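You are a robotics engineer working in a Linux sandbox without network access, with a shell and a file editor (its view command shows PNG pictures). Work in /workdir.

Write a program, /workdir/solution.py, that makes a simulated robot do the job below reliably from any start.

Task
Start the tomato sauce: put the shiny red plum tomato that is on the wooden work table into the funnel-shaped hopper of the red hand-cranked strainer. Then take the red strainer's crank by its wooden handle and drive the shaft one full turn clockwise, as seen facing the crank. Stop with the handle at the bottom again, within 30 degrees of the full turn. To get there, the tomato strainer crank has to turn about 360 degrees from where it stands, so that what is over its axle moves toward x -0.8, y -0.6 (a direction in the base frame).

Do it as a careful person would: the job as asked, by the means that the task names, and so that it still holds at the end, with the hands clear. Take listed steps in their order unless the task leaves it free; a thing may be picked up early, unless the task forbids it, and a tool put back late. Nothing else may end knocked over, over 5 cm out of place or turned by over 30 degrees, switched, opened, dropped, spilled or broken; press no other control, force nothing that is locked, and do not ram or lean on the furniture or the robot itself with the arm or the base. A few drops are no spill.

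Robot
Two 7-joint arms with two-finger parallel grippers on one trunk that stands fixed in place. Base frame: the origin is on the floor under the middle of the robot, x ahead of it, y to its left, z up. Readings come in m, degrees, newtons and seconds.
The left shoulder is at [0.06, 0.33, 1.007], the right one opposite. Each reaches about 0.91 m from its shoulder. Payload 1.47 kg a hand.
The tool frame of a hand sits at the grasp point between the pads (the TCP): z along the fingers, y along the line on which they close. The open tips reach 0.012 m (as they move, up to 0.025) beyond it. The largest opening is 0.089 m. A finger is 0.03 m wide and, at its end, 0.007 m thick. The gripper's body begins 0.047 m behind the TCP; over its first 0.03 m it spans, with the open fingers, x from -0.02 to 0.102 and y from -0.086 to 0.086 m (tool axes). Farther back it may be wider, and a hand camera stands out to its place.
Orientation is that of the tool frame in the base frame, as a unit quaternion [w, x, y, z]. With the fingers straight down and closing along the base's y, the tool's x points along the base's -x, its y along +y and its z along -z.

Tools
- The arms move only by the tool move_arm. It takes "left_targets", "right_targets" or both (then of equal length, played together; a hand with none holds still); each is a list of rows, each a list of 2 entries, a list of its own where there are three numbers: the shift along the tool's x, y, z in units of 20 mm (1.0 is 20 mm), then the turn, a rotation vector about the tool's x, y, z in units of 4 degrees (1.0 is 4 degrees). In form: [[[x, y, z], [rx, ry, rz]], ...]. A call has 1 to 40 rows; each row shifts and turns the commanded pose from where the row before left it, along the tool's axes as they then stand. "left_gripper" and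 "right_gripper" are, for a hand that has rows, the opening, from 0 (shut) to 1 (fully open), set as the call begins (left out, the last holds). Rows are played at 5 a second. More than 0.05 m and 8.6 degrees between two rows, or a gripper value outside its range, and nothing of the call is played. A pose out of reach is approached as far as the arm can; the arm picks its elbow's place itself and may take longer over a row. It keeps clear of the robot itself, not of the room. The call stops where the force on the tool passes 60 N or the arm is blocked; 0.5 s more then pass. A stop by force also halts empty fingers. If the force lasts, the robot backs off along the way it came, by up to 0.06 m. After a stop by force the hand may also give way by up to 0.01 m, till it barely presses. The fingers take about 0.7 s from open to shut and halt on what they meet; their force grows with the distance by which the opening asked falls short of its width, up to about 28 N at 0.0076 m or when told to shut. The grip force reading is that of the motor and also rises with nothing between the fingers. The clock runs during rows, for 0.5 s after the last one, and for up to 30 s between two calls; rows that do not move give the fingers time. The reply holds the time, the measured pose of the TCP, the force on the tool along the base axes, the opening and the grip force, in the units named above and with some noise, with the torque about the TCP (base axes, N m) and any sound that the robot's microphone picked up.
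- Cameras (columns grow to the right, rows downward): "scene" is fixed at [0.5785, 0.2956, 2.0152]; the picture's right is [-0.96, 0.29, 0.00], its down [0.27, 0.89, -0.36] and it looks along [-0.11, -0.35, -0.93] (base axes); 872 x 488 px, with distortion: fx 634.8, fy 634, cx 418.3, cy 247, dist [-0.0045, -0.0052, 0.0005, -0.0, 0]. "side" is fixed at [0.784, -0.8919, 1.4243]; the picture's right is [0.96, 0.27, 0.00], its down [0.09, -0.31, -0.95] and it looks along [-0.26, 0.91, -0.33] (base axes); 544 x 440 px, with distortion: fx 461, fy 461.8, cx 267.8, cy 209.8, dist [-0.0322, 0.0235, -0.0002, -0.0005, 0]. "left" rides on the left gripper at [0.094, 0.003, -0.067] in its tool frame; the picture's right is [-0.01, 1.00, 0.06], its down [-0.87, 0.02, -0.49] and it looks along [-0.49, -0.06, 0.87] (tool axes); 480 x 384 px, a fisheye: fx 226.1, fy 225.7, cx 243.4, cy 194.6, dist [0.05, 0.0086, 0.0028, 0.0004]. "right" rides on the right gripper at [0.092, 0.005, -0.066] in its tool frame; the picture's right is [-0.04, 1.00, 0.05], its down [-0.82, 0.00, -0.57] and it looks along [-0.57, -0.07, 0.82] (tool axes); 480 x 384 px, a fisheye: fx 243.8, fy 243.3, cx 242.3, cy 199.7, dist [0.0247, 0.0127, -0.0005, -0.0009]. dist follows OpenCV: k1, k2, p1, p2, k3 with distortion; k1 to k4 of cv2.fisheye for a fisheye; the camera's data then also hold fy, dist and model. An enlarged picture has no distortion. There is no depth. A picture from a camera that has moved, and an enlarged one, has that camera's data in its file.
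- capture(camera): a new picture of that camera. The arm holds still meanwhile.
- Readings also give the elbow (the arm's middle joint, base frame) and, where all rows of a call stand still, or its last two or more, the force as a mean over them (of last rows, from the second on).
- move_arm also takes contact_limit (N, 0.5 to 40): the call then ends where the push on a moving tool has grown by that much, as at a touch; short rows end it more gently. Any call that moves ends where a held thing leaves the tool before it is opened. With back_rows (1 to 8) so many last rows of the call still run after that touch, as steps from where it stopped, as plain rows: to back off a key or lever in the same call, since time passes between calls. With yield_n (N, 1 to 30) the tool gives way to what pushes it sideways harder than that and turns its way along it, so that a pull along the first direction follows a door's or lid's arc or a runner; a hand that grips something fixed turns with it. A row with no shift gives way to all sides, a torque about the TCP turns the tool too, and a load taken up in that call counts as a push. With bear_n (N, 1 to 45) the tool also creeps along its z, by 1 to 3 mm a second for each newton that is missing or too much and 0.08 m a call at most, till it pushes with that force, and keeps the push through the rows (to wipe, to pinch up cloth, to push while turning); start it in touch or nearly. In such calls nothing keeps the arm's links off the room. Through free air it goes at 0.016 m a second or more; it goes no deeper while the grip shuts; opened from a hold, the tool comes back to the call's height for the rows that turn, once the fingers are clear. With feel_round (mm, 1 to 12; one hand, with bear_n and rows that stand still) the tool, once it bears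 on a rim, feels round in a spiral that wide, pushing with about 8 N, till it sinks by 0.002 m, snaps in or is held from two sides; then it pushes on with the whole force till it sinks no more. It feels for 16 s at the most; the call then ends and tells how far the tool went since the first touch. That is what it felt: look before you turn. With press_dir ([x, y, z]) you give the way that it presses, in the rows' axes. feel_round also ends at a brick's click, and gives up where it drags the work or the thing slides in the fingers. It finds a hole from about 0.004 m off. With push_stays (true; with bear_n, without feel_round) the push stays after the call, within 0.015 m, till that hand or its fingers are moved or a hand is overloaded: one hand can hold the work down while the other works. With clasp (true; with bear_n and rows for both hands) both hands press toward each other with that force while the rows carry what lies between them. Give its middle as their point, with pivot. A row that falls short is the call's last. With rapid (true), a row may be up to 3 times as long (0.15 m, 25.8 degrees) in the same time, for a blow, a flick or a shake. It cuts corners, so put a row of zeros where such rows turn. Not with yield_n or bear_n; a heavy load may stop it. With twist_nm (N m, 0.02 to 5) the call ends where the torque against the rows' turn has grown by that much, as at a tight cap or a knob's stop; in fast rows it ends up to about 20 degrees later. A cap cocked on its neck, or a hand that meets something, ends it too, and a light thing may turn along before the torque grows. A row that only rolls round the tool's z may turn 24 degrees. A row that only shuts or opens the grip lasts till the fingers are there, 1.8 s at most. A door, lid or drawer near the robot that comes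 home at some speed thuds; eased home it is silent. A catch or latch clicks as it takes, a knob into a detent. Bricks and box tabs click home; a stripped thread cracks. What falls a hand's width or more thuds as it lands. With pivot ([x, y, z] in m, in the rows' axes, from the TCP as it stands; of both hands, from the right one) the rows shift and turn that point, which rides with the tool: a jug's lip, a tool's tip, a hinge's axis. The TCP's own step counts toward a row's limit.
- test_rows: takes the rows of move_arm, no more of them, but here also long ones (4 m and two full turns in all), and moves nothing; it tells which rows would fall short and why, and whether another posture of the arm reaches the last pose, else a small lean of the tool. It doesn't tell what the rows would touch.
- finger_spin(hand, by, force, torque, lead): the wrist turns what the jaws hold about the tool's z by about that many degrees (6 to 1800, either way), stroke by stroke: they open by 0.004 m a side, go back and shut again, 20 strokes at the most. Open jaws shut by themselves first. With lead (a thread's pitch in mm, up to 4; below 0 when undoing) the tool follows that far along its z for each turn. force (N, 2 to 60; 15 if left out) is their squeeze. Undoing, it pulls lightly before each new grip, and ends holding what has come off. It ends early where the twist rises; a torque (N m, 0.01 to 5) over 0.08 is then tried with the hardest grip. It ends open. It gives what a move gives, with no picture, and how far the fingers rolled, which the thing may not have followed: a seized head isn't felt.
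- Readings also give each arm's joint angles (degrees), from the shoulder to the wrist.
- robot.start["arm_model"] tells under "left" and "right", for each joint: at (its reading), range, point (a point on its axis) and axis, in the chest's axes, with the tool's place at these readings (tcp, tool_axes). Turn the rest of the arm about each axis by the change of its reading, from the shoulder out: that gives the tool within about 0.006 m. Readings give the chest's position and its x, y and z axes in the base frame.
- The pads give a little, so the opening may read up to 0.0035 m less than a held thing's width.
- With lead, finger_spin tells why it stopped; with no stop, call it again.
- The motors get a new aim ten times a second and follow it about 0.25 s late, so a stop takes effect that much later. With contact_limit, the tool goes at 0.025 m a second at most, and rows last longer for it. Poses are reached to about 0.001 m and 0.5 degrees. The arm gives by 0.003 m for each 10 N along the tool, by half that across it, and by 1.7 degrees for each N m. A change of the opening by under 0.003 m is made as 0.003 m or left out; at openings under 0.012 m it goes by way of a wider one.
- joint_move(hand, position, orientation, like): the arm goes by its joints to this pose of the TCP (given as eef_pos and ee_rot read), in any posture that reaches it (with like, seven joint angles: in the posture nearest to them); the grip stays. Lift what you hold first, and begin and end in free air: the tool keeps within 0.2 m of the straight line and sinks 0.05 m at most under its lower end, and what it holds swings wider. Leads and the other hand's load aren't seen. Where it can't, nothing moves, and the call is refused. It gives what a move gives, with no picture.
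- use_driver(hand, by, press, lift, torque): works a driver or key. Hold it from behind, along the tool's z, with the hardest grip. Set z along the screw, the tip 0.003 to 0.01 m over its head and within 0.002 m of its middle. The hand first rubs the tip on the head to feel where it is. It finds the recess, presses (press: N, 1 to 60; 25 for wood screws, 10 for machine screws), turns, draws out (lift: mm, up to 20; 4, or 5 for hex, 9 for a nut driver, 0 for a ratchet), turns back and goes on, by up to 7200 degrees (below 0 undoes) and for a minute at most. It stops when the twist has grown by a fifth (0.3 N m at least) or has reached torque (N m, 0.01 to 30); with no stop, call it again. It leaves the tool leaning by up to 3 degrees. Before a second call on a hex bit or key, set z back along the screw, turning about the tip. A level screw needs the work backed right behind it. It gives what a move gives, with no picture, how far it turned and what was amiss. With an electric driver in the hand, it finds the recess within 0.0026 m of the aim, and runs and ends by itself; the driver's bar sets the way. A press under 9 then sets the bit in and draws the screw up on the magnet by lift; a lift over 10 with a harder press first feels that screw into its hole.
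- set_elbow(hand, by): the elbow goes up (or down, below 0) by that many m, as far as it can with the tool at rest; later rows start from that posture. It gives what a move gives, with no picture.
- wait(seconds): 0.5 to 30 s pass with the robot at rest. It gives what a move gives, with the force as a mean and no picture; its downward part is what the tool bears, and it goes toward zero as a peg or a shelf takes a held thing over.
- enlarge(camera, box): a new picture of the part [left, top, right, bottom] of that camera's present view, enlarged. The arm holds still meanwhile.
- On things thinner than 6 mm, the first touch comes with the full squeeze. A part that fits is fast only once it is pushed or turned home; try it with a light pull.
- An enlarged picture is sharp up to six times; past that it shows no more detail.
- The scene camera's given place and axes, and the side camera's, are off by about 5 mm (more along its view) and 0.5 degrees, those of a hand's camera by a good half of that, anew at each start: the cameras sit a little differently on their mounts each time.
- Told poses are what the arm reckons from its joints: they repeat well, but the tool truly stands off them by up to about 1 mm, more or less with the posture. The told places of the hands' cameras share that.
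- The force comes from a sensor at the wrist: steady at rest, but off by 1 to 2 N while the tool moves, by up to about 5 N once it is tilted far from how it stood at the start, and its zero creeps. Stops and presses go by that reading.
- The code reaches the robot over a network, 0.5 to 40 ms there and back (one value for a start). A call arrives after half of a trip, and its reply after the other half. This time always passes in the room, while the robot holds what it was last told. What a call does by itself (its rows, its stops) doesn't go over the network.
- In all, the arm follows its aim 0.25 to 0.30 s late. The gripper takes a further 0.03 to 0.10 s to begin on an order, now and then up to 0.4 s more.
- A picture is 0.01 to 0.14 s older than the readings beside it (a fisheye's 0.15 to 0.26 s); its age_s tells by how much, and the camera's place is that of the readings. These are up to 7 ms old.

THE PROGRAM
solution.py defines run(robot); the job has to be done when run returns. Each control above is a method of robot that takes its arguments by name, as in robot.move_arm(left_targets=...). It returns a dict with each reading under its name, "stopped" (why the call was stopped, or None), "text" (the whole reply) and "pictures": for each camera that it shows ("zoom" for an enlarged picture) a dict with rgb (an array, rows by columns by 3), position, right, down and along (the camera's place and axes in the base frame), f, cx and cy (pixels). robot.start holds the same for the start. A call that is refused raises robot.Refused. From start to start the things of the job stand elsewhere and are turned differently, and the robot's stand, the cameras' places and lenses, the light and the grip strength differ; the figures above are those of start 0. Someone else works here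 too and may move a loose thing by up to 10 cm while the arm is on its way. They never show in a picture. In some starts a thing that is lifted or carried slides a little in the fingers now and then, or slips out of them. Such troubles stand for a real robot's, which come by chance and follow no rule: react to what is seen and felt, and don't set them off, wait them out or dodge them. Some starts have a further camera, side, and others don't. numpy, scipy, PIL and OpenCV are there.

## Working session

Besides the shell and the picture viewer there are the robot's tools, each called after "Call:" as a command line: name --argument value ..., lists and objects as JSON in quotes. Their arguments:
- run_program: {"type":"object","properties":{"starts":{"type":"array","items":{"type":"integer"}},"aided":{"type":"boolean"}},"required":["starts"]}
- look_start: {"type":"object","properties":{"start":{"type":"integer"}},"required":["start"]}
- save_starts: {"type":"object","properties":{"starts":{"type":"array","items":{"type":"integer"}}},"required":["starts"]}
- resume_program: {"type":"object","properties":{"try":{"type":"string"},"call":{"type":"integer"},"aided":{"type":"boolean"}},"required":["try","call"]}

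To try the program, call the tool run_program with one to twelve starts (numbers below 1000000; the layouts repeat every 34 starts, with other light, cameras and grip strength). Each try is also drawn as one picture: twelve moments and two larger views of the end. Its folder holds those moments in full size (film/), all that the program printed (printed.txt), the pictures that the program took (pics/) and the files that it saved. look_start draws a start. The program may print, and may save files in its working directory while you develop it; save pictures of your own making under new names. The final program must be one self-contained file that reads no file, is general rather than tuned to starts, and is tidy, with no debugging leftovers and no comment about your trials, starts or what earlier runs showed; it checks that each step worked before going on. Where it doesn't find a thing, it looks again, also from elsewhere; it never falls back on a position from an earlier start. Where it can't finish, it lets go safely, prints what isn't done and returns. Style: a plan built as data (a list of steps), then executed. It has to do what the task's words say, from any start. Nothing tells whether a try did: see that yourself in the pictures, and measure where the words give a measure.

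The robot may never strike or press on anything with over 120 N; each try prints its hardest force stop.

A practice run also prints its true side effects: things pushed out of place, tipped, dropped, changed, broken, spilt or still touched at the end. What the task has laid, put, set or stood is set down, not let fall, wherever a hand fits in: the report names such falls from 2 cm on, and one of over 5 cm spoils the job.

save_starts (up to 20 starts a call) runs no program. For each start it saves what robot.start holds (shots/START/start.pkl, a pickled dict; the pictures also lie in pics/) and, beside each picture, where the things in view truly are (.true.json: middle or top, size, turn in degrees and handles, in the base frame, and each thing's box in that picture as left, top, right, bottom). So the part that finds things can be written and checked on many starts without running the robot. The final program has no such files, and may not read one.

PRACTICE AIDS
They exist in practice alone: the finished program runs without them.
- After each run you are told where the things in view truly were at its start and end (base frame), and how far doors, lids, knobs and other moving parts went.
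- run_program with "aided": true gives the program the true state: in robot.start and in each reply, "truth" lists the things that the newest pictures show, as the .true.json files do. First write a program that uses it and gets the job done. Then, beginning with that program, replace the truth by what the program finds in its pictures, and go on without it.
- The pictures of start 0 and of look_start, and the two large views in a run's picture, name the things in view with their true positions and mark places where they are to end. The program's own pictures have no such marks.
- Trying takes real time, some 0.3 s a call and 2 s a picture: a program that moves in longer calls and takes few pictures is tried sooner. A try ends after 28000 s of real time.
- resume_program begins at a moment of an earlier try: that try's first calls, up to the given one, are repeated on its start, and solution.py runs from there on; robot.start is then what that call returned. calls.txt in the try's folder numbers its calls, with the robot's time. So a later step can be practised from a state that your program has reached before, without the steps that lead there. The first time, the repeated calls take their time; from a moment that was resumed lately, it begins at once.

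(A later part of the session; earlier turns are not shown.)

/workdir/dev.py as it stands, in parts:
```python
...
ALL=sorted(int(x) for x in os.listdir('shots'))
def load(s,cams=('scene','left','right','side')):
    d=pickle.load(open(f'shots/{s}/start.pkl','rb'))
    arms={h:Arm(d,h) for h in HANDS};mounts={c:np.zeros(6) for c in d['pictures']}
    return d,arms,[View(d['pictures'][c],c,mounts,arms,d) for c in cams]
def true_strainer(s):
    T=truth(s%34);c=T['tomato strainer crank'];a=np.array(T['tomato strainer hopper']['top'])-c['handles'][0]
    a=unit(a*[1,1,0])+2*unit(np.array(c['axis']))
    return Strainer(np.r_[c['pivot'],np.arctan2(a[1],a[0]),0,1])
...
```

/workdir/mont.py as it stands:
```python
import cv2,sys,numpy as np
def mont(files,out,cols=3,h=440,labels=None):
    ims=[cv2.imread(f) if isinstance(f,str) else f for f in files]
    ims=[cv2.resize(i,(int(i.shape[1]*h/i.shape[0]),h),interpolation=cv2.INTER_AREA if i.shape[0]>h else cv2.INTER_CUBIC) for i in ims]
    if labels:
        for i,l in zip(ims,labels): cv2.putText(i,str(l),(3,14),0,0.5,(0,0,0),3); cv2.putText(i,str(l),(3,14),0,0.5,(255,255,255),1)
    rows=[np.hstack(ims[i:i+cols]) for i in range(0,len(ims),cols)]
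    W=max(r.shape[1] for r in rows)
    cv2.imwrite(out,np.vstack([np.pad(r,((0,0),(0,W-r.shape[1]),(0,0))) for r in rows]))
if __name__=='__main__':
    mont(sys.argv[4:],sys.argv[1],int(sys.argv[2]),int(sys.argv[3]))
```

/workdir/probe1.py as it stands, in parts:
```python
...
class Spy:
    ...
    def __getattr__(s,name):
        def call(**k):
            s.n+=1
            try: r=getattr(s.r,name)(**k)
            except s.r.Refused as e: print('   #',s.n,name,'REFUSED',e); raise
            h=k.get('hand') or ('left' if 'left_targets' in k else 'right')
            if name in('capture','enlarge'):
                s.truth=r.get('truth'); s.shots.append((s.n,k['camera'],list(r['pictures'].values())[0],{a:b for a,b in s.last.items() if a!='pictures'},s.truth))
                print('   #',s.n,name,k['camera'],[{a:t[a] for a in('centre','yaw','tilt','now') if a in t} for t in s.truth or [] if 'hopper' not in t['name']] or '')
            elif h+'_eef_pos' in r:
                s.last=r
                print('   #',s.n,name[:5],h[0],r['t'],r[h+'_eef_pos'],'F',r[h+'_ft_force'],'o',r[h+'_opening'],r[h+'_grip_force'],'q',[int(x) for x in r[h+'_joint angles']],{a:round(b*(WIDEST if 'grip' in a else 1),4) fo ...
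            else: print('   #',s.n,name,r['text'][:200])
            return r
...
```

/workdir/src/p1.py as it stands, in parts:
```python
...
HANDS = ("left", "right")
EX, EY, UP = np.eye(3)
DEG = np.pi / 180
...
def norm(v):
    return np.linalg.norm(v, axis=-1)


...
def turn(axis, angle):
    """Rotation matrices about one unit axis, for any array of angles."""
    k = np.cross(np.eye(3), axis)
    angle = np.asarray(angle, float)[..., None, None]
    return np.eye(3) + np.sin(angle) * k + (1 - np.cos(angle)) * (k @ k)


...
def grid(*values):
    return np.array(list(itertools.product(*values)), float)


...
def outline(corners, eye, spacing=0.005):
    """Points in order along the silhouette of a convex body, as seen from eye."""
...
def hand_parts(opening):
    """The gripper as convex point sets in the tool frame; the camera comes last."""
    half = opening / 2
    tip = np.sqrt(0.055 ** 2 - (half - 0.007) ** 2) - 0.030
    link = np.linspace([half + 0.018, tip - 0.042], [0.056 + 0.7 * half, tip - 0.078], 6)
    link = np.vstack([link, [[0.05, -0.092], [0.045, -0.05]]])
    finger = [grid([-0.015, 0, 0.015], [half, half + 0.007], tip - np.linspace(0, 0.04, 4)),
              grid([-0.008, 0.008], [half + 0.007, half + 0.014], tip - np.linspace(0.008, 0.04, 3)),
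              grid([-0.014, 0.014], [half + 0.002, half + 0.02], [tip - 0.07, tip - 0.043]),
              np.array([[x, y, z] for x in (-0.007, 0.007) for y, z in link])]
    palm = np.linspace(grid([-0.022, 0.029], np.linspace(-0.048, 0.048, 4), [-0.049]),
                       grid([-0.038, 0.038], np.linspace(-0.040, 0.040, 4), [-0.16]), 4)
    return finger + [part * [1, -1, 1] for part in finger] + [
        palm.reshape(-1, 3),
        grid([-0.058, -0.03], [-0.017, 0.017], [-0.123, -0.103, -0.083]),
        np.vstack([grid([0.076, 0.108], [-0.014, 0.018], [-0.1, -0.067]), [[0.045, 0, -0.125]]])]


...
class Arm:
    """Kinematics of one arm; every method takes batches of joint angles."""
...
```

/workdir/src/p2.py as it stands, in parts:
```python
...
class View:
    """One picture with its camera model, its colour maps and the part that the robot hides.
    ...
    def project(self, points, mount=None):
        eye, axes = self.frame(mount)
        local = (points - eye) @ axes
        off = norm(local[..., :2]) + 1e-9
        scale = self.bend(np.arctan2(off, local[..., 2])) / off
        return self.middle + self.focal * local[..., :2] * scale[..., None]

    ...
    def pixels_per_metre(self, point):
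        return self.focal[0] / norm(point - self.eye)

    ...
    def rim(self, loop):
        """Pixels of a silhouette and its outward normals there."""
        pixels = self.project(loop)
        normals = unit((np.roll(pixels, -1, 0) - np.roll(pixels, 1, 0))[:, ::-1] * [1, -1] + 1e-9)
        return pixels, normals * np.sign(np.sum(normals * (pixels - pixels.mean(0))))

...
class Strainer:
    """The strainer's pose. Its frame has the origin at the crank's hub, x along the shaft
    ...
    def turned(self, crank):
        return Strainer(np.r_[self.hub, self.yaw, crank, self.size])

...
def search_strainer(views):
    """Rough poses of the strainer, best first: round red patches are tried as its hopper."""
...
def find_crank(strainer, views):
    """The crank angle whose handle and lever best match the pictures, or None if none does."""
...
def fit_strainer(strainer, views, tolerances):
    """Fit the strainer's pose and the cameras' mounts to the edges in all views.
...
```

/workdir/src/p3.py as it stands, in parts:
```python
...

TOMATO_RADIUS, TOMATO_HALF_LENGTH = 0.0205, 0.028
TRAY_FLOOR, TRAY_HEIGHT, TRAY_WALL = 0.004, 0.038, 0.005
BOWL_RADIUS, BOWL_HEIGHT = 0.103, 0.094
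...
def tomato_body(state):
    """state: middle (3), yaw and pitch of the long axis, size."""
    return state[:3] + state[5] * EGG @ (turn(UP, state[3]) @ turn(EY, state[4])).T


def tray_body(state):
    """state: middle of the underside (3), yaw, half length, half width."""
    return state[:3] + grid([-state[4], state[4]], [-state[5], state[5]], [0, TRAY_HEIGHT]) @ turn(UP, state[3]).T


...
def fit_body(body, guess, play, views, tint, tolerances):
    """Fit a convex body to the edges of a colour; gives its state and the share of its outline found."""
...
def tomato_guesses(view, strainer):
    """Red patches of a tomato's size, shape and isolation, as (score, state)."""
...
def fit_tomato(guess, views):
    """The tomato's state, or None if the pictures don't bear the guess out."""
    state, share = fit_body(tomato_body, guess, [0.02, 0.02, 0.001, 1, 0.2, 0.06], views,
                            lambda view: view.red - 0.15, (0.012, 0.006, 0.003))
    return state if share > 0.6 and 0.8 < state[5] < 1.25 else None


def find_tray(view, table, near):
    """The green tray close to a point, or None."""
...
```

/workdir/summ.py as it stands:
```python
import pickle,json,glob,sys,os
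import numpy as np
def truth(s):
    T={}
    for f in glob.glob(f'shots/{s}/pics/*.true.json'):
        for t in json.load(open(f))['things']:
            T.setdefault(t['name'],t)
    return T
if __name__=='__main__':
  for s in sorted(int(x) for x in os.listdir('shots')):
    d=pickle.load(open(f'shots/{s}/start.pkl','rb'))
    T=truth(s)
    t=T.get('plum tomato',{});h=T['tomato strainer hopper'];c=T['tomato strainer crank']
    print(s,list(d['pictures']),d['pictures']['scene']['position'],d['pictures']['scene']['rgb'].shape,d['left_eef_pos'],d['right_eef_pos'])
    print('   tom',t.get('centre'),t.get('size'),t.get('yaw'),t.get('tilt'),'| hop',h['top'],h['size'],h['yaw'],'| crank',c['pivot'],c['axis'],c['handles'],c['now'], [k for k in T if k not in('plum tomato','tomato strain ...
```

```bash
cd /workdir && sed -i "s/if 'hopper' not in t\['name'\]/if t['name'] in('plum tomato','tomato strainer crank','tomato dish')/" probe1.py; for s in 19 29 33 6; do echo == $s; grep -v "enlarge\|wait" runs/008_start$s/printed.txt | cut -c1-190 | head -17; done; F=""; for s in 19 29 33 6; do F="$F $(ls runs/008_start$s/pics/0*right.png runs/008_start$s/pics/0*zoom.png | sort | sed -n '2p;3p;4p;6p;7p;8p')"; done; python mont.py pics/a.png 6 290 $F
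```

```text
== 19
gap -0.009714999430145043 [ 0.543 -0.544  0.872  1.763  0.128  0.953] [ 0.473 -0.567  0.847  0.132  0.088  0.056]
   # 1 joint r 5.5 [0.4858, -0.3785, 1.3207] F [-0.3, -0.7, -0.2] o 0.0888 0.2 q [22, -13, -22, 76, -6, 94, -126]  
   # 2 joint r 7.6 [0.5114, -0.5605, 0.9731] F [0.2, 0.3, 0.2] o 0.0888 0.0 q [-6, 18, -30, 94, 20, 82, -142]  
   # 3 capture right [{'centre': [0.542, -0.547, 0.875], 'yaw': -175.0, 'tilt': 17}, {'centre': [0.466, -0.086, 0.942], 'now': 0.0}, {'centre': [0.479, -0.567, 0.869], 'yaw': -172.0, 'tilt':
score 1.50 gap -0.0047 [ 0.5419 -0.5455  0.8718  1.7348  0.1364  0.9894] [ 0.476 -0.567  0.847  0.114  0.088  0.058] [-0.99 -0.16  0.  ]
rot [[-0.19, 0.98, -0.05], [0.94, 0.19, 0.27], [0.28, -0.0, -0.96]] y.way -0.999529643245468
   # 4 move_ r 9.7 [0.5114, -0.5606, 0.9732] F [0.2, 0.3, 0.3] o 0.0127 0.1 q [-6, 18, -30, 94, 20, 82, -142] {'right_gripper': 0.013} 
mid [ 0.00141334 -0.00730796 -0.02819941] 0.013493650183813818
   # 5 move_ r 11.6 [0.5509, -0.5376, 0.9352] F [0.2, 0.4, 0.2] o 0.0127 0.1 q [-5, 24, -28, 92, 23, 78, -140]  
   # 6 move_ r 15.4 [0.5512, -0.5364, 0.9214] F [0.0, 0.1, 0.5] o 0.0127 0.0 q [-5, 24, -27, 94, 23, 76, -141] {'contact_limit': 1.5} stopped in row 16 (right hand): the force on the tool ch
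[ 0.55129994 -0.53641677  0.92023892] False
   # 8 capture right [{'centre': [0.542, -0.546, 0.875], 'yaw': -175.0, 'tilt': 17}, {'centre': [0.466, -0.086, 0.942], 'now': 0.0}, {'centre': [0.479, -0.567, 0.869], 'yaw': -172.0, 'tilt':
   # 9 move_ r 17.2 [0.5346, -0.5387, 0.9201] F [-0.2, 0.5, 1.0] o 0.0127 0.2 q [-5, 21, -28, 98, 22, 75, -141] {'bear_n': 2.5} 
   # 11 move_ r 19.0 [0.5188, -0.5422, 0.92] F [0.6, 0.5, 2.6] o 0.0127 0.0 q [-5, 19, -28, 101, 21, 74, -142] {'bear_n': 2.5} 
   # 13 move_ r 20.8 [0.503, -0.5442, 0.9201] F [0.5, 0.6, 2.6] o 0.0127 0.0 q [-5, 16, -29, 104, 20, 73, -143] {'bear_n': 2.5} 
   # 15 move_ r 22.2 [0.5109, -0.5605, 0.9723] F [0.3, 0.2, 0.1] o 0.0127 0.1 q [-7, 17, -29, 94, 19, 82, -142]  
   # 16 move_ r 23.7 [0.5109, -0.5604, 0.9724] F [0.1, 0.1, -0.1] o 0.0605 0.0 q [-7, 17, -29, 94, 19, 82, -142] {'right_gripper': 0.06} 
== 29
gap -0.006445429847019231 [ 0.391 -0.85   0.897  1.642 -0.359  1.011] [ 0.323 -0.865  0.872  1.475  0.052  0.085]
   # 1 joint r 5.1 [0.4897, -0.3293, 1.246] F [-0.2, -0.1, 0.1] o 0.0888 0.1 q [26, 0, -30, 70, 8, 108, -67]  
   # 2 joint r 7.9 [0.3602, -0.8525, 0.9946] F [0.2, -0.1, 0.1] o 0.0888 0.0 q [-24, 35, -51, 76, 27, 80, -4]  
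   # 3 capture right [{'centre': [0.388, -0.855, 0.891], 'yaw': 178.0, 'tilt': 17}, {'centre': [0.415, -0.195, 0.959], 'now': 0.0}, {'centre': [0.328, -0.87, 0.887], 'yaw': 174.0, 'tilt': 0}
score 1.26 gap 0.0032 [ 0.3881 -0.8563  0.8968  1.7985  0.1338  0.8607] [ 0.327 -0.872  0.872  1.481  0.052  0.084] [-0.97 -0.23  0.  ]
rot [[0.33, -0.94, -0.0], [-0.94, -0.33, -0.0], [-0.0, 0.0, -1.0]] y.way 0.9941990259270536
   # 4 move_ r 10.5 [0.3594, -0.853, 0.9946] F [0.0, -0.3, 0.0] o 0.0125 0.1 q [-24, 35, -51, 76, 27, 80, -4] {'right_gripper': 0.013} 
mid [-0.00006973 -0.00001181 -0.02504237] 0.015034470873652877
   # 5 move_ r 11.7 [0.3986, -0.8535, 0.9556] F [0.0, -0.4, 0.5] o 0.0125 0.1 q [-25, 40, -48, 74, 29, 77, -2]  
   # 6 move_ r 17.2 [0.3994, -0.8535, 0.9328] F [0.3, -0.4, 0.2] o 0.0125 0.2 q [-25, 41, -47, 77, 30, 74, -2] {'contact_limit': 1.5} stopped in row 25 (right hand): the force on the tool ch
[ 0.39887026 -0.85379218  0.93945358] False
   # 8 capture right [{'centre': [0.388, -0.855, 0.89], 'yaw': 178.0, 'tilt': 17}, {'centre': [0.415, -0.195, 0.959], 'now': 0.0}, {'centre': [0.328, -0.87, 0.887], 'yaw': 174.0, 'tilt': 0},
   # 9 move_ r 19.0 [0.3835, -0.8572, 0.931] F [0.1, 0.2, 0.4] o 0.0125 0.1 q [-25, 40, -48, 79, 29, 73, -4] {'bear_n': 2.5} 
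   # 11 move_ r 20.7 [0.3673, -0.8609, 0.9308] F [0.4, -0.1, 2.3] o 0.0125 0.1 q [-25, 39, -48, 81, 29, 73, -5] {'bear_n': 2.5} 
   # 13 move_ r 22.5 [0.3516, -0.864, 0.9311] F [0.6, -0.2, 3.0] o 0.0125 0.0 q [-26, 38, -49, 82, 29, 72, -7] {'bear_n': 2.5} 
   # 15 move_ r 23.7 [0.3596, -0.8527, 0.9944] F [0.0, -0.3, 0.2] o 0.0125 0.0 q [-25, 34, -50, 76, 25, 80, -4]  
   # 16 move_ r 25.2 [0.3602, -0.8532, 0.9933] F [0.0, -0.3, 0.3] o 0.0604 0.0 q [-25, 34, -49, 76, 26, 80, -4] {'right_gripper': 0.06} 
== 33
gap -0.0020085940153060184 [ 0.833 -0.295  0.882  2.279  0.13   0.951] [ 0.807 -0.357  0.858  0.776  0.085  0.056]
   # 1 joint r 4.5 [0.5598, -0.2525, 1.2987] F [0.8, 0.5, -0.2] o 0.0888 0.2 q [22, 13, -11, 46, -7, 106, -129]  
   # 2 joint r 6.8 [0.8026, -0.301, 0.9844] F [0.0, 0.1, -0.1] o 0.0888 0.1 q [13, 52, -12, 42, -10, 72, -121]  
   # 3 capture right [{'centre': [0.836, -0.296, 0.881], 'yaw': -138.0, 'tilt': 17}, {'centre': [0.452, 0.157, 0.948], 'now': 0.0}, {'centre': [0.812, -0.356, 0.874], 'yaw': -136.0, 'tilt': 
score 1.54 gap -0.0005 [ 0.8408 -0.2977  0.882   2.2284 -0.1532  0.9546] [ 0.801 -0.344  0.858  0.726  0.084  0.072] [-0.79 -0.61  0.  ]
rot [[-0.59, 0.76, 0.26], [0.7, 0.65, -0.31], [-0.41, -0.0, -0.91]] y.way -0.9988457621446097
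   # 4 move_ r 9.5 [0.8027, -0.3008, 0.9836] F [0.3, 0.2, -0.2] o 0.0132 0.1 q [13, 52, -12, 42, -10, 71, -121] {'right_gripper': 0.013} 
mid [-0.00232796  0.00271683 -0.02893719] 0.01348441778895223
   # 5 move_ r 10.3 [0.8165, -0.2988, 0.9744] F [-0.2, -0.2, 0.5] o 0.0132 0.1 q [11, 63, -15, 24, -6, 78, -123]  
   # 6 move_ r 19.3 [0.8255, -0.2967, 0.9382] F [0.1, 0.2, 0.5] o 0.0132 0.2 q [12, 68, -21, 21, 0, 77, -123] {'contact_limit': 1.5} 
   # 7 move_ r 22.9 [0.8279, -0.2949, 0.9276] F [0.2, 0.1, 0.8] o 0.0132 0.0 q [12, 69, -20, 21, 0, 76, -123] {'contact_limit': 1.5} stopped in row 16 (right hand): the force on the tool cha
[ 0.85178488 -0.29367563  0.93052502] False
   # 9 capture right [{'centre': [0.836, -0.296, 0.881], 'yaw': -139.0, 'tilt': 17}, {'centre': [0.452, 0.157, 0.948], 'now': 0.0}, {'centre': [0.812, -0.356, 0.874], 'yaw': -136.0, 'tilt': 
   # 10 move_ r 24.6 [0.8154, -0.3052, 0.9264] F [-0.2, 0.4, 1.5] o 0.0132 0.1 q [7, 79, -20, 1, 0, 85, -123] {'bear_n': 2.5} 
   # 12 move_ r 25.8 [0.8103, -0.3103, 0.9251] F [0.2, 0.4, -0.2] o 0.0132 0.0 q [6, 82, -19, -3, 0, 87, -124] {'bear_n': 2.5} 
   # 14 move_ r 26.6 [0.8113, -0.3107, 0.925] F [0.1, 0.6, 0.7] o 0.0132 0.0 q [6, 82, -19, -3, 0, 87, -124] {'bear_n': 2.5} 
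   # 16 move_ r 27.9 [0.8001, -0.3007, 0.9842] F [0.1, 0.1, -0.1] o 0.0132 0.0 q [8, 75, -19, 0, 0, 91, -125]  
== 6
gap -0.006951748300228651 [ 0.828 -0.278  0.899  2.601  0.134  0.999] [ 0.776 -0.318  0.875  0.763  0.082  0.058]
   # 1 joint r 5.7 [0.6019, -0.1394, 1.1946] F [0.2, 0.1, -0.1] o 0.0888 0.1 q [14, 18, 13, 59, -13, 93, -142]  
   # 2 joint r 8.1 [0.7956, -0.3013, 1.0004] F [0.0, 0.2, 0.0] o 0.0888 0.1 q [-9, 39, 21, 66, -26, 56, -147]  
   # 3 capture right [{'centre': [0.826, -0.284, 0.894], 'yaw': -133.0, 'tilt': 17}, {'centre': [0.406, 0.172, 0.96], 'now': 0.0}, {'centre': [0.775, -0.317, 0.887], 'yaw': -137.0, 'tilt': 0
score 1.52 gap -0.0064 [ 0.8237 -0.2786  0.899   2.3258  0.1337  0.9598] [ 0.772 -0.314  0.875  0.712  0.081  0.053] [-0.73 -0.69  0.  ]
rot [[-0.88, 0.28, 0.39], [0.26, 0.96, -0.11], [-0.41, 0.0, -0.91]] y.way -0.8614105066234334
   # 4 move_ r 10.8 [0.796, -0.301, 1.0001] F [0.2, 0.0, -0.1] o 0.0128 0.0 q [-9, 39, 21, 65, -26, 56, -147] {'right_gripper': 0.013} 
mid [-0.00332258  0.00099603 -0.02895906] 0.011629041839416352
   # 5 move_ r 12.2 [0.835, -0.2721, 0.9623] F [0.0, -0.1, -0.5] o 0.0128 0.0 q [-2, 53, 19, 48, -28, 60, -147]  
   # 6 move_ r 17.1 [0.835, -0.2725, 0.9434] F [0.4, 0.1, 0.3] o 0.0128 0.0 q [-2, 53, 19, 51, -29, 57, -146] {'contact_limit': 1.5} stopped in row 22 (right hand): the force on the tool cha
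[ 0.83502683 -0.27209382  0.9476667 ] False
   # 8 capture right [{'centre': [0.826, -0.284, 0.894], 'yaw': -133.0, 'tilt': 17}, {'centre': [0.406, 0.172, 0.96], 'now': 0.0}, {'centre': [0.775, -0.317, 0.887], 'yaw': -137.0, 'tilt': 0
   # 9 move_ r 19.0 [0.823, -0.2838, 0.9433] F [-0.1, 0.0, 2.8] o 0.0128 0.0 q [-5, 48, 19, 59, -29, 53, -144] {'bear_n': 2.5} 
   # 11 move_ r 20.9 [0.8116, -0.295, 0.9408] F [0.7, -0.1, 1.8] o 0.0128 0.1 q [-7, 45, 20, 66, -29, 50, -144] {'bear_n': 2.5} 
   # 13 move_ r 22.8 [0.8, -0.3056, 0.9406] F [-0.4, 0.3, 2.2] o 0.0128 0.0 q [-9, 41, 20, 71, -29, 48, -145] {'bear_n': 2.5} 
   # 15 move_ r 24.0 [0.7957, -0.3004, 0.9989] F [0.0, -0.1, -0.4] o 0.0128 0.0 q [-9, 39, 21, 66, -27, 55, -147]  
   # 16 move_ r 25.6 [0.7961, -0.3019, 0.9993] F [0.2, 0.1, 0.2] o 0.0596 0.0 q [-9, 39, 21, 65, -27, 56, -147] {'right_gripper': 0.06} 
```

View /workdir/pics/a.png

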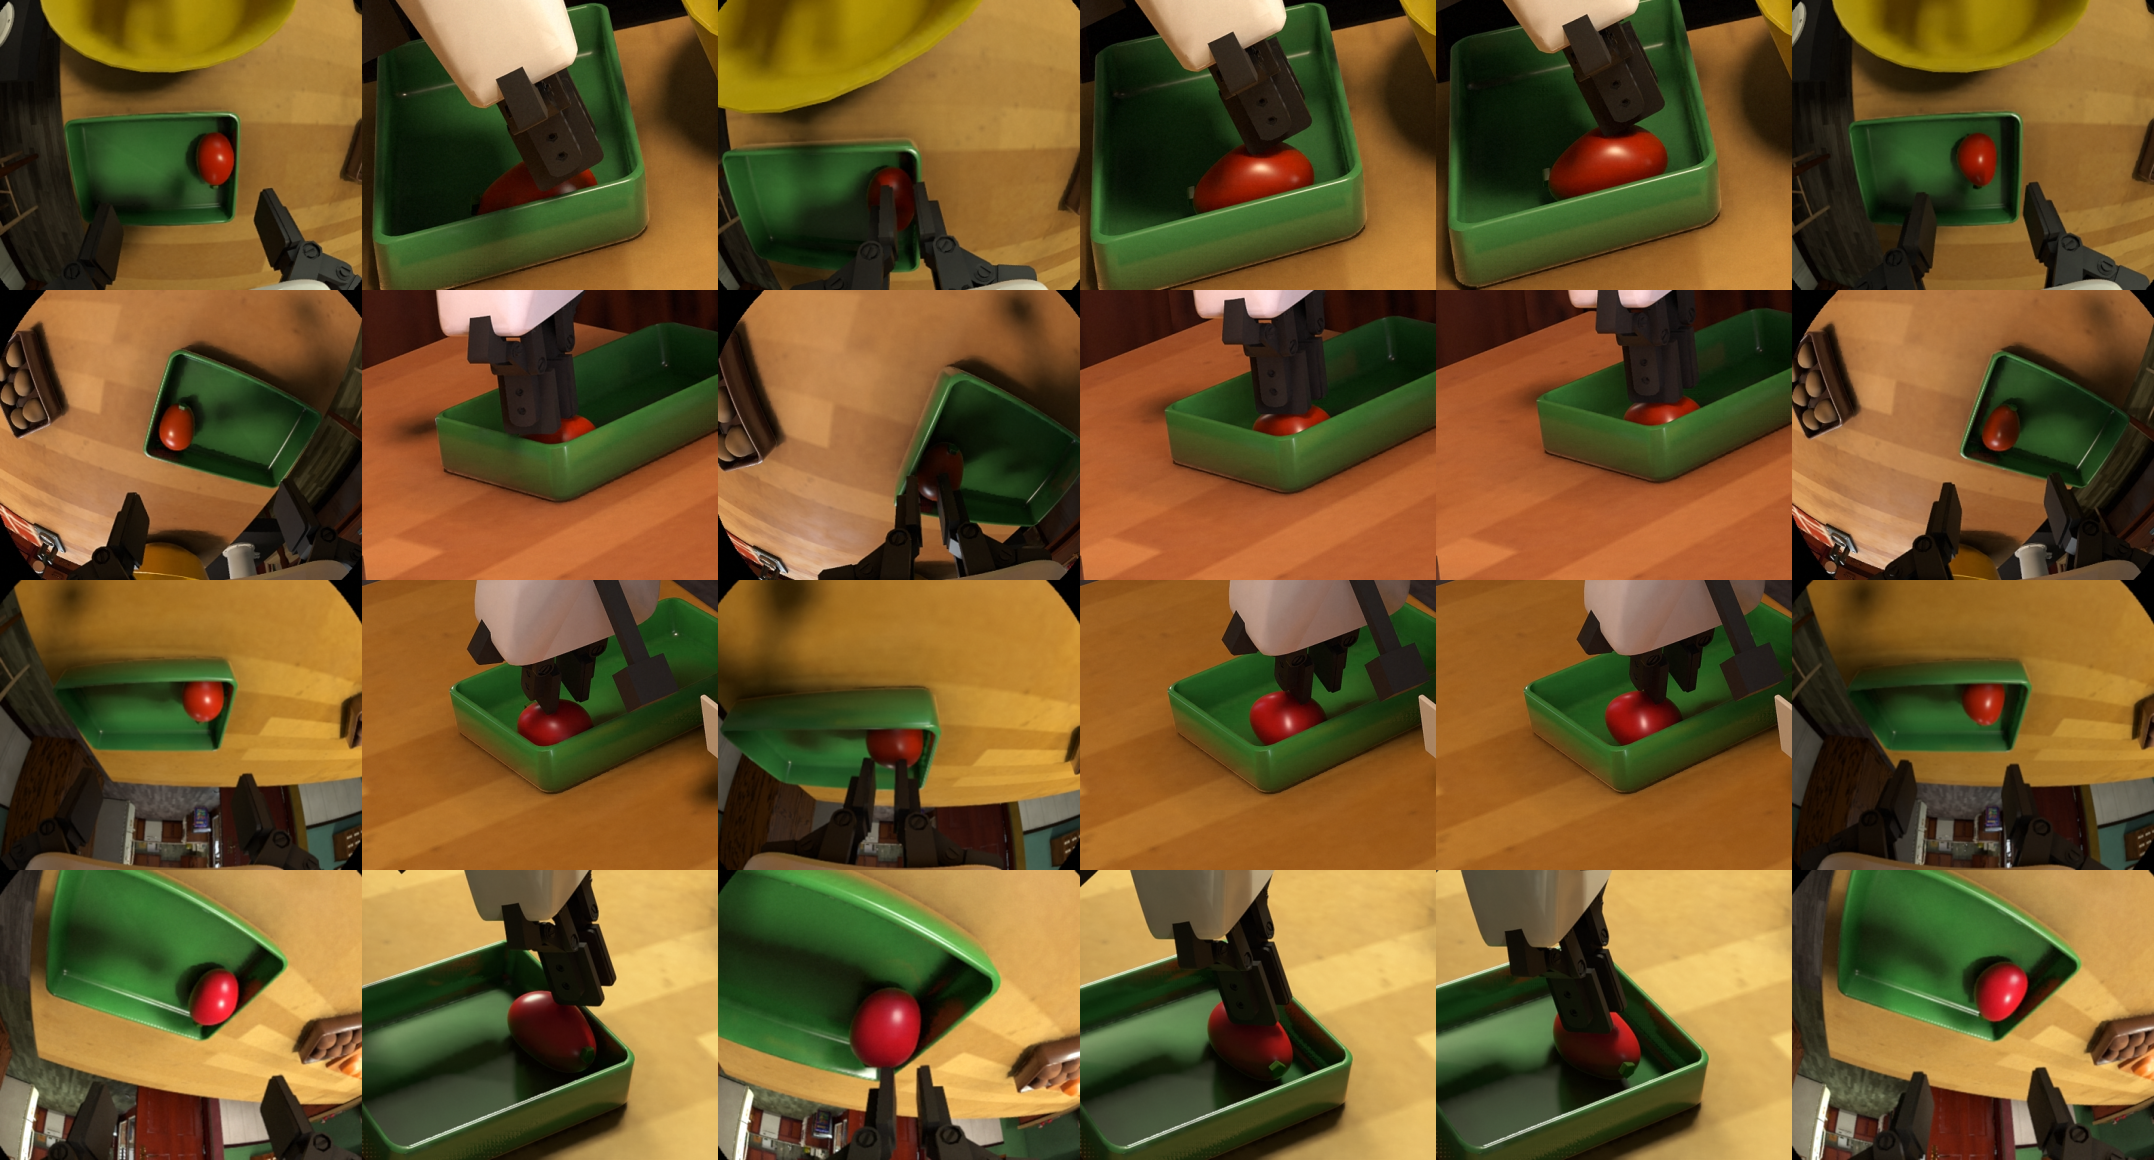

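```bash
cd /workdir && export OMP_NUM_THREADS=1 OPENBLAS_NUM_THREADS=1; cat >> dev.py <<'E'
np.set_printoptions(suppress=True,linewidth=200,precision=4)
def loadrun(d):
    L=pickle.load(open(d+'/log.pkl','rb'));arms={h:Arm(L['start'],h) for h in HANDS}
    def view(i):
        n,cam,data,rd,tr=L['shots'][i];v=View(data,cam,L['mounts'],arms,rd);v.raw=data['rgb'];v.truth={t['name']:t for t in tr or []};v.n=n;v.readings=rd;return v
    return L,Strainer(L['S']),view
def crop(v,P,half,bodies=(),size=400,img=None):
    c=v.project(P);h=half*v.pixels_per_metre(P);k=size/2/h
    M=np.array([[k,0,size/2-k*c[0]],[0,k,size/2-k*c[1]]])
    o=cv2.warpAffine(np.uint8((v.rgb[...,::-1] if img is None else img).clip(0,255)),M,(size,size),flags=cv2.INTER_CUBIC)
    for b in bodies:
        for p in v.project(outline(b,v.eye,.004)): cv2.circle(o,tuple(np.int32((M@np.r_[p,1]).round())),1,(255,0,255),-1)
    return o
E
cat > t12.py <<'E'
from dev import *
ims=[]
for d in sorted(glob.glob('runs/008*')):
    L,S,view=loadrun(d)
    for i in (0,-1):
        v=view(i);D=v.truth['tomato dish'];T=v.truth['plum tomato']
        l=(np.array(T['centre'])-D['centre'])@turn(UP,D['yaw']*DEG)
        print(d,D['size'],D['foot_top_z'],T['size'],'true gap to outside',np.array(D['size'][:2])/2-abs(l[:2])-np.array(T['size'][:2])/2,'h',T['centre'][2]-D['foot_top_z'][0], 'hub-foot',true_strainer(int(d.split('start')[1])).hub[2]-D['foot_top_z'][0])
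        tom=fit_tomato(max(tomato_guesses(v,S),key=lambda g:g[0])[1],[v]);tray=find_tray(v,S.table,tom)
        ims.append(crop(v,tray[:3]+.02*UP,.11,[tomato_body(tom),tray_body(tray)],480))
mont(ims,'pics/a.png',4,480)
E
python t12.py
```

```text
runs/008_start19 [0.178, 0.122, 0.036] [0.852, 0.887] [0.04, 0.057, 0.04] true gap to outside [0.0038 0.0215] h 0.02300000000000002 hub-foot 0.17499999999999993
runs/008_start19 [0.178, 0.122, 0.036] [0.852, 0.887] [0.04, 0.057, 0.04] true gap to outside [0.025  0.0215] h 0.02100000000000002 hub-foot 0.17499999999999993
runs/008_start29 [0.175, 0.113, 0.037] [0.868, 0.905] [0.037, 0.054, 0.037] true gap to outside [0.0109 0.0083] h 0.02300000000000002 hub-foot 0.17499999999999993
runs/008_start29 [0.175, 0.113, 0.037] [0.868, 0.905] [0.037, 0.054, 0.037] true gap to outside [0.0186 0.0111] h 0.02100000000000002 hub-foot 0.17499999999999993
runs/008_start33 [0.176, 0.121, 0.034] [0.857, 0.891] [0.041, 0.06, 0.041] true gap to outside [0.0086 0.004 ] h 0.02400000000000002 hub-foot 0.17500000000000004
runs/008_start33 [0.176, 0.121, 0.034] [0.857, 0.891] [0.041, 0.06, 0.041] true gap to outside [0.0212 0.0085] h 0.02300000000000002 hub-foot 0.17500000000000004
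runs/008_start6 [0.172, 0.125, 0.035] [0.87, 0.904] [0.042, 0.061, 0.042] true gap to outside [0.0052 0.0214] h 0.02400000000000002 hub-foot 0.17499999999999993
runs/008_start6 [0.172, 0.125, 0.035] [0.87, 0.904] [0.042, 0.061, 0.042] true gap to outside [0.0159 0.0245] h 0.02200000000000002 hub-foot 0.17499999999999993
```

View /workdir/pics/a.png

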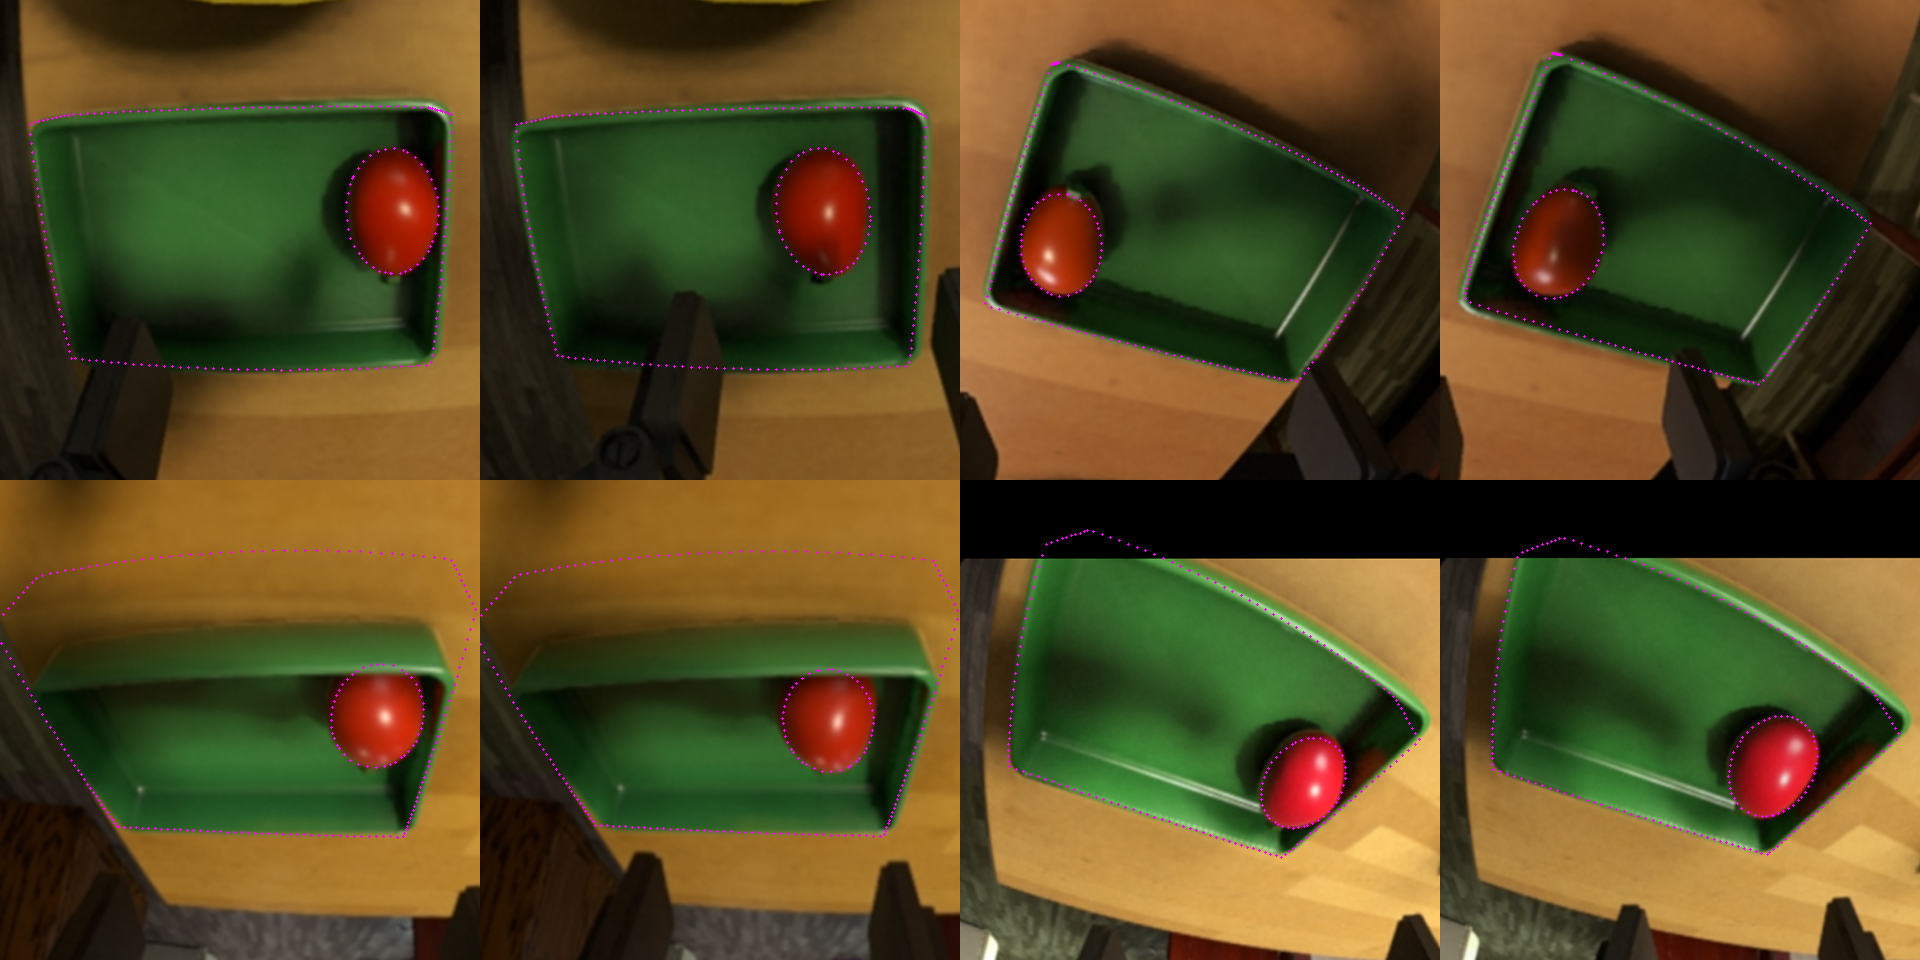

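```bash
cd /workdir && export OMP_NUM_THREADS=1 OPENBLAS_NUM_THREADS=1; python - <<'E'
def sub(f,*pairs):
    p=open(f).read()
    for a,b in pairs:
        assert p.count(a)==1,(f,a,p.count(a)); p=p.replace(a,b)
    open(f,'w').write(p)
open('ed.py','w').write('''def sub(f,*pairs):
    p=open(f).read()
    for a,b in pairs:
        assert p.count(a)==1,(f,a,p.count(a)); p=p.replace(a,b)
    open(f,'w').write(p)
def between(f,a,b,new):
    p=open(f).read();i=p.index(a);j=p.index(b,i) if b else len(p)
    open(f,'w').write(p[:i]+new+p[j:])
''')
sub('src/p3.py',
('TOMATO_RADIUS, TOMATO_HALF_LENGTH = 0.0205, 0.028','TOMATO_RADIUS, TOMATO_HALF_LENGTH = 0.020, 0.0275'),
('TRAY_FLOOR, TRAY_HEIGHT, TRAY_WALL = 0.004, 0.038, 0.005','TRAY_FLOOR, TRAY_HEIGHT, TRAY_WALL = 0.003, 0.035, 0.004'),
('''    """state: middle of the underside (3), yaw, half length, half width."""
    return state[:3] + grid([-state[4], state[4]], [-state[5], state[5]], [0, TRAY_HEIGHT]) @ turn(UP, state[3]).T''',
'''    """The tray's inner rim. state: middle of its underside (3), yaw, half length, half width."""
    corners = grid([-state[4], state[4]], [-state[5], state[5]], [0.7 * TRAY_HEIGHT, TRAY_HEIGHT])
    return state[:3] + corners @ turn(UP, state[3]).T'''),
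('''    state, share = fit_body(tomato_body, guess, [0.02, 0.02, 0.001, 1, 0.2, 0.06], views,
                            lambda view: view.red - 0.15, (0.012, 0.006, 0.003))''',
'''    play = [0.02, 0.02, 0.001 if len(views) == 1 else 0.008, 1, 0.2, 0.06]
    state, share = fit_body(tomato_body, guess, play, views, lambda view: view.red - 0.15, (0.012, 0.006, 0.003))'''))
sub('src/p1.py',
('''grid([-0.008, 0.008], [half + 0.007, half + 0.014], tip - np.linspace(0.008, 0.04, 3)),''',
'''np.array([[x, half + 0.007 + up / 6, tip - up] for x in (-0.008, 0.008) for up in (0, 0.02, 0.04)]),'''))
E
cat > t13.py <<'E'
from dev import *
import sys
cams=sys.argv[1].split(',');lo=[];T1=[];F=[]
for s in ALL:
    d,arms,V=load(s,cams);T=true_strainer(s);o=[]
    for g in search_strainer(V)[:6]:
        V[0].mounts.update({c:np.zeros(6) for c in cams})
        S,n=fit_strainer(g,V,(0.025,0.015,0.009));S,n=fit_strainer(S.turned(find_crank(S,V) or 0),V,(0.005,0.003))
        ok=norm(S.hub-T.hub)<.012;o.append((ok,round(n[:,1].sum()/n[:,0].sum(),2),int(n[:,1].sum())))
        if ok: break
    if len(o)>1 or o[0][1]<.75: print(s,o,flush=True)
    if not ok or 'side' not in cams: continue
    tt=truth(s%34).get('plum tomato')
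    for v in V:
        for sc,g in tomato_guesses(v,S):
            f=fit_tomato(g,[v]);good=norm(g[:3]-tt['centre'])<.06
            if good: T1.append((v.camera,sc,f is not None))
            else: F.append((s,v.camera,round(sc,2),f is not None,g[:2].round(2).tolist()))
for c in cams:
    t=[x for x in T1 if x[0]==c]
    if t: print(c,len(t),sum(x[2] for x in t),np.percentile([x[1] for x in t],[0,10,50]))
print(*F,sep='\n')
E
(timeout 1500 python t13.py scene,left,right > /tmp/a.out 2>&1 &) ; timeout 570 python t13.py scene,left,right,side; cat /tmp/a.out
```

```text
17 [(np.True_, np.float64(0.71), 662)]
31 [(np.True_, np.float64(0.69), 621)]
36 [(np.True_, np.float64(0.73), 625)]
51 [(np.True_, np.float64(0.74), 683)]
61 [(np.True_, np.float64(0.64), 544)]
65 [(np.True_, np.float64(0.66), 608)]
70 [(np.True_, np.float64(0.74), 663)]
90 [(np.True_, np.float64(0.7), 605)]
scene 80 80 [1.0951 1.4074 1.6388]
left 11 10 [0.9778 1.1668 1.3257]
right 71 69 [1.1403 1.2658 1.5069]
side 70 66 [0.7723 1.1041 1.5851]
(2, 'left', np.float32(0.47), False, [0.88, 0.49])
(4, 'scene', np.float32(0.55), True, [0.83, 0.33])
(5, 'right', np.float32(0.52), True, [0.67, 0.18])
(6, 'side', np.float32(0.51), True, [0.37, -0.1])
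(10, 'left', np.float32(0.56), True, [0.93, 0.49])
(17, 'right', np.float32(0.46), True, [0.88, 0.25])
(29, 'right', np.float32(0.58), True, [0.8, -0.44])
(33, 'scene', np.float32(0.47), False, [1.19, 0.03])
(33, 'scene', np.float32(0.48), False, [1.1, 0.01])
(38, 'scene', np.float32(0.49), True, [0.92, 0.41])
(46, 'right', np.float32(0.62), True, [0.87, -0.4])
(47, 'scene', np.float32(0.51), True, [0.88, -0.3])
(53, 'left', np.float32(0.55), True, [1.01, -0.22])
(55, 'right', np.float32(0.48), True, [0.75, 0.28])
(57, 'right', np.float32(0.46), False, [0.76, 0.3])
(62, 'left', np.float32(0.5), True, [0.9, 0.5])
(65, 'right', np.float32(0.49), True, [0.9, 0.3])
(67, 'right', np.float32(0.79), True, [0.92, 0.44])
(70, 'left', np.float32(0.6), False, [0.88, 0.48])
(97, 'scene', np.float32(0.8), True, [1.02, -0.52])
46 [(np.True_, np.float64(0.71), 371)]
59 [(np.False_, np.float64(0.51), 303), (np.True_, np.float64(0.94), 536)]
```

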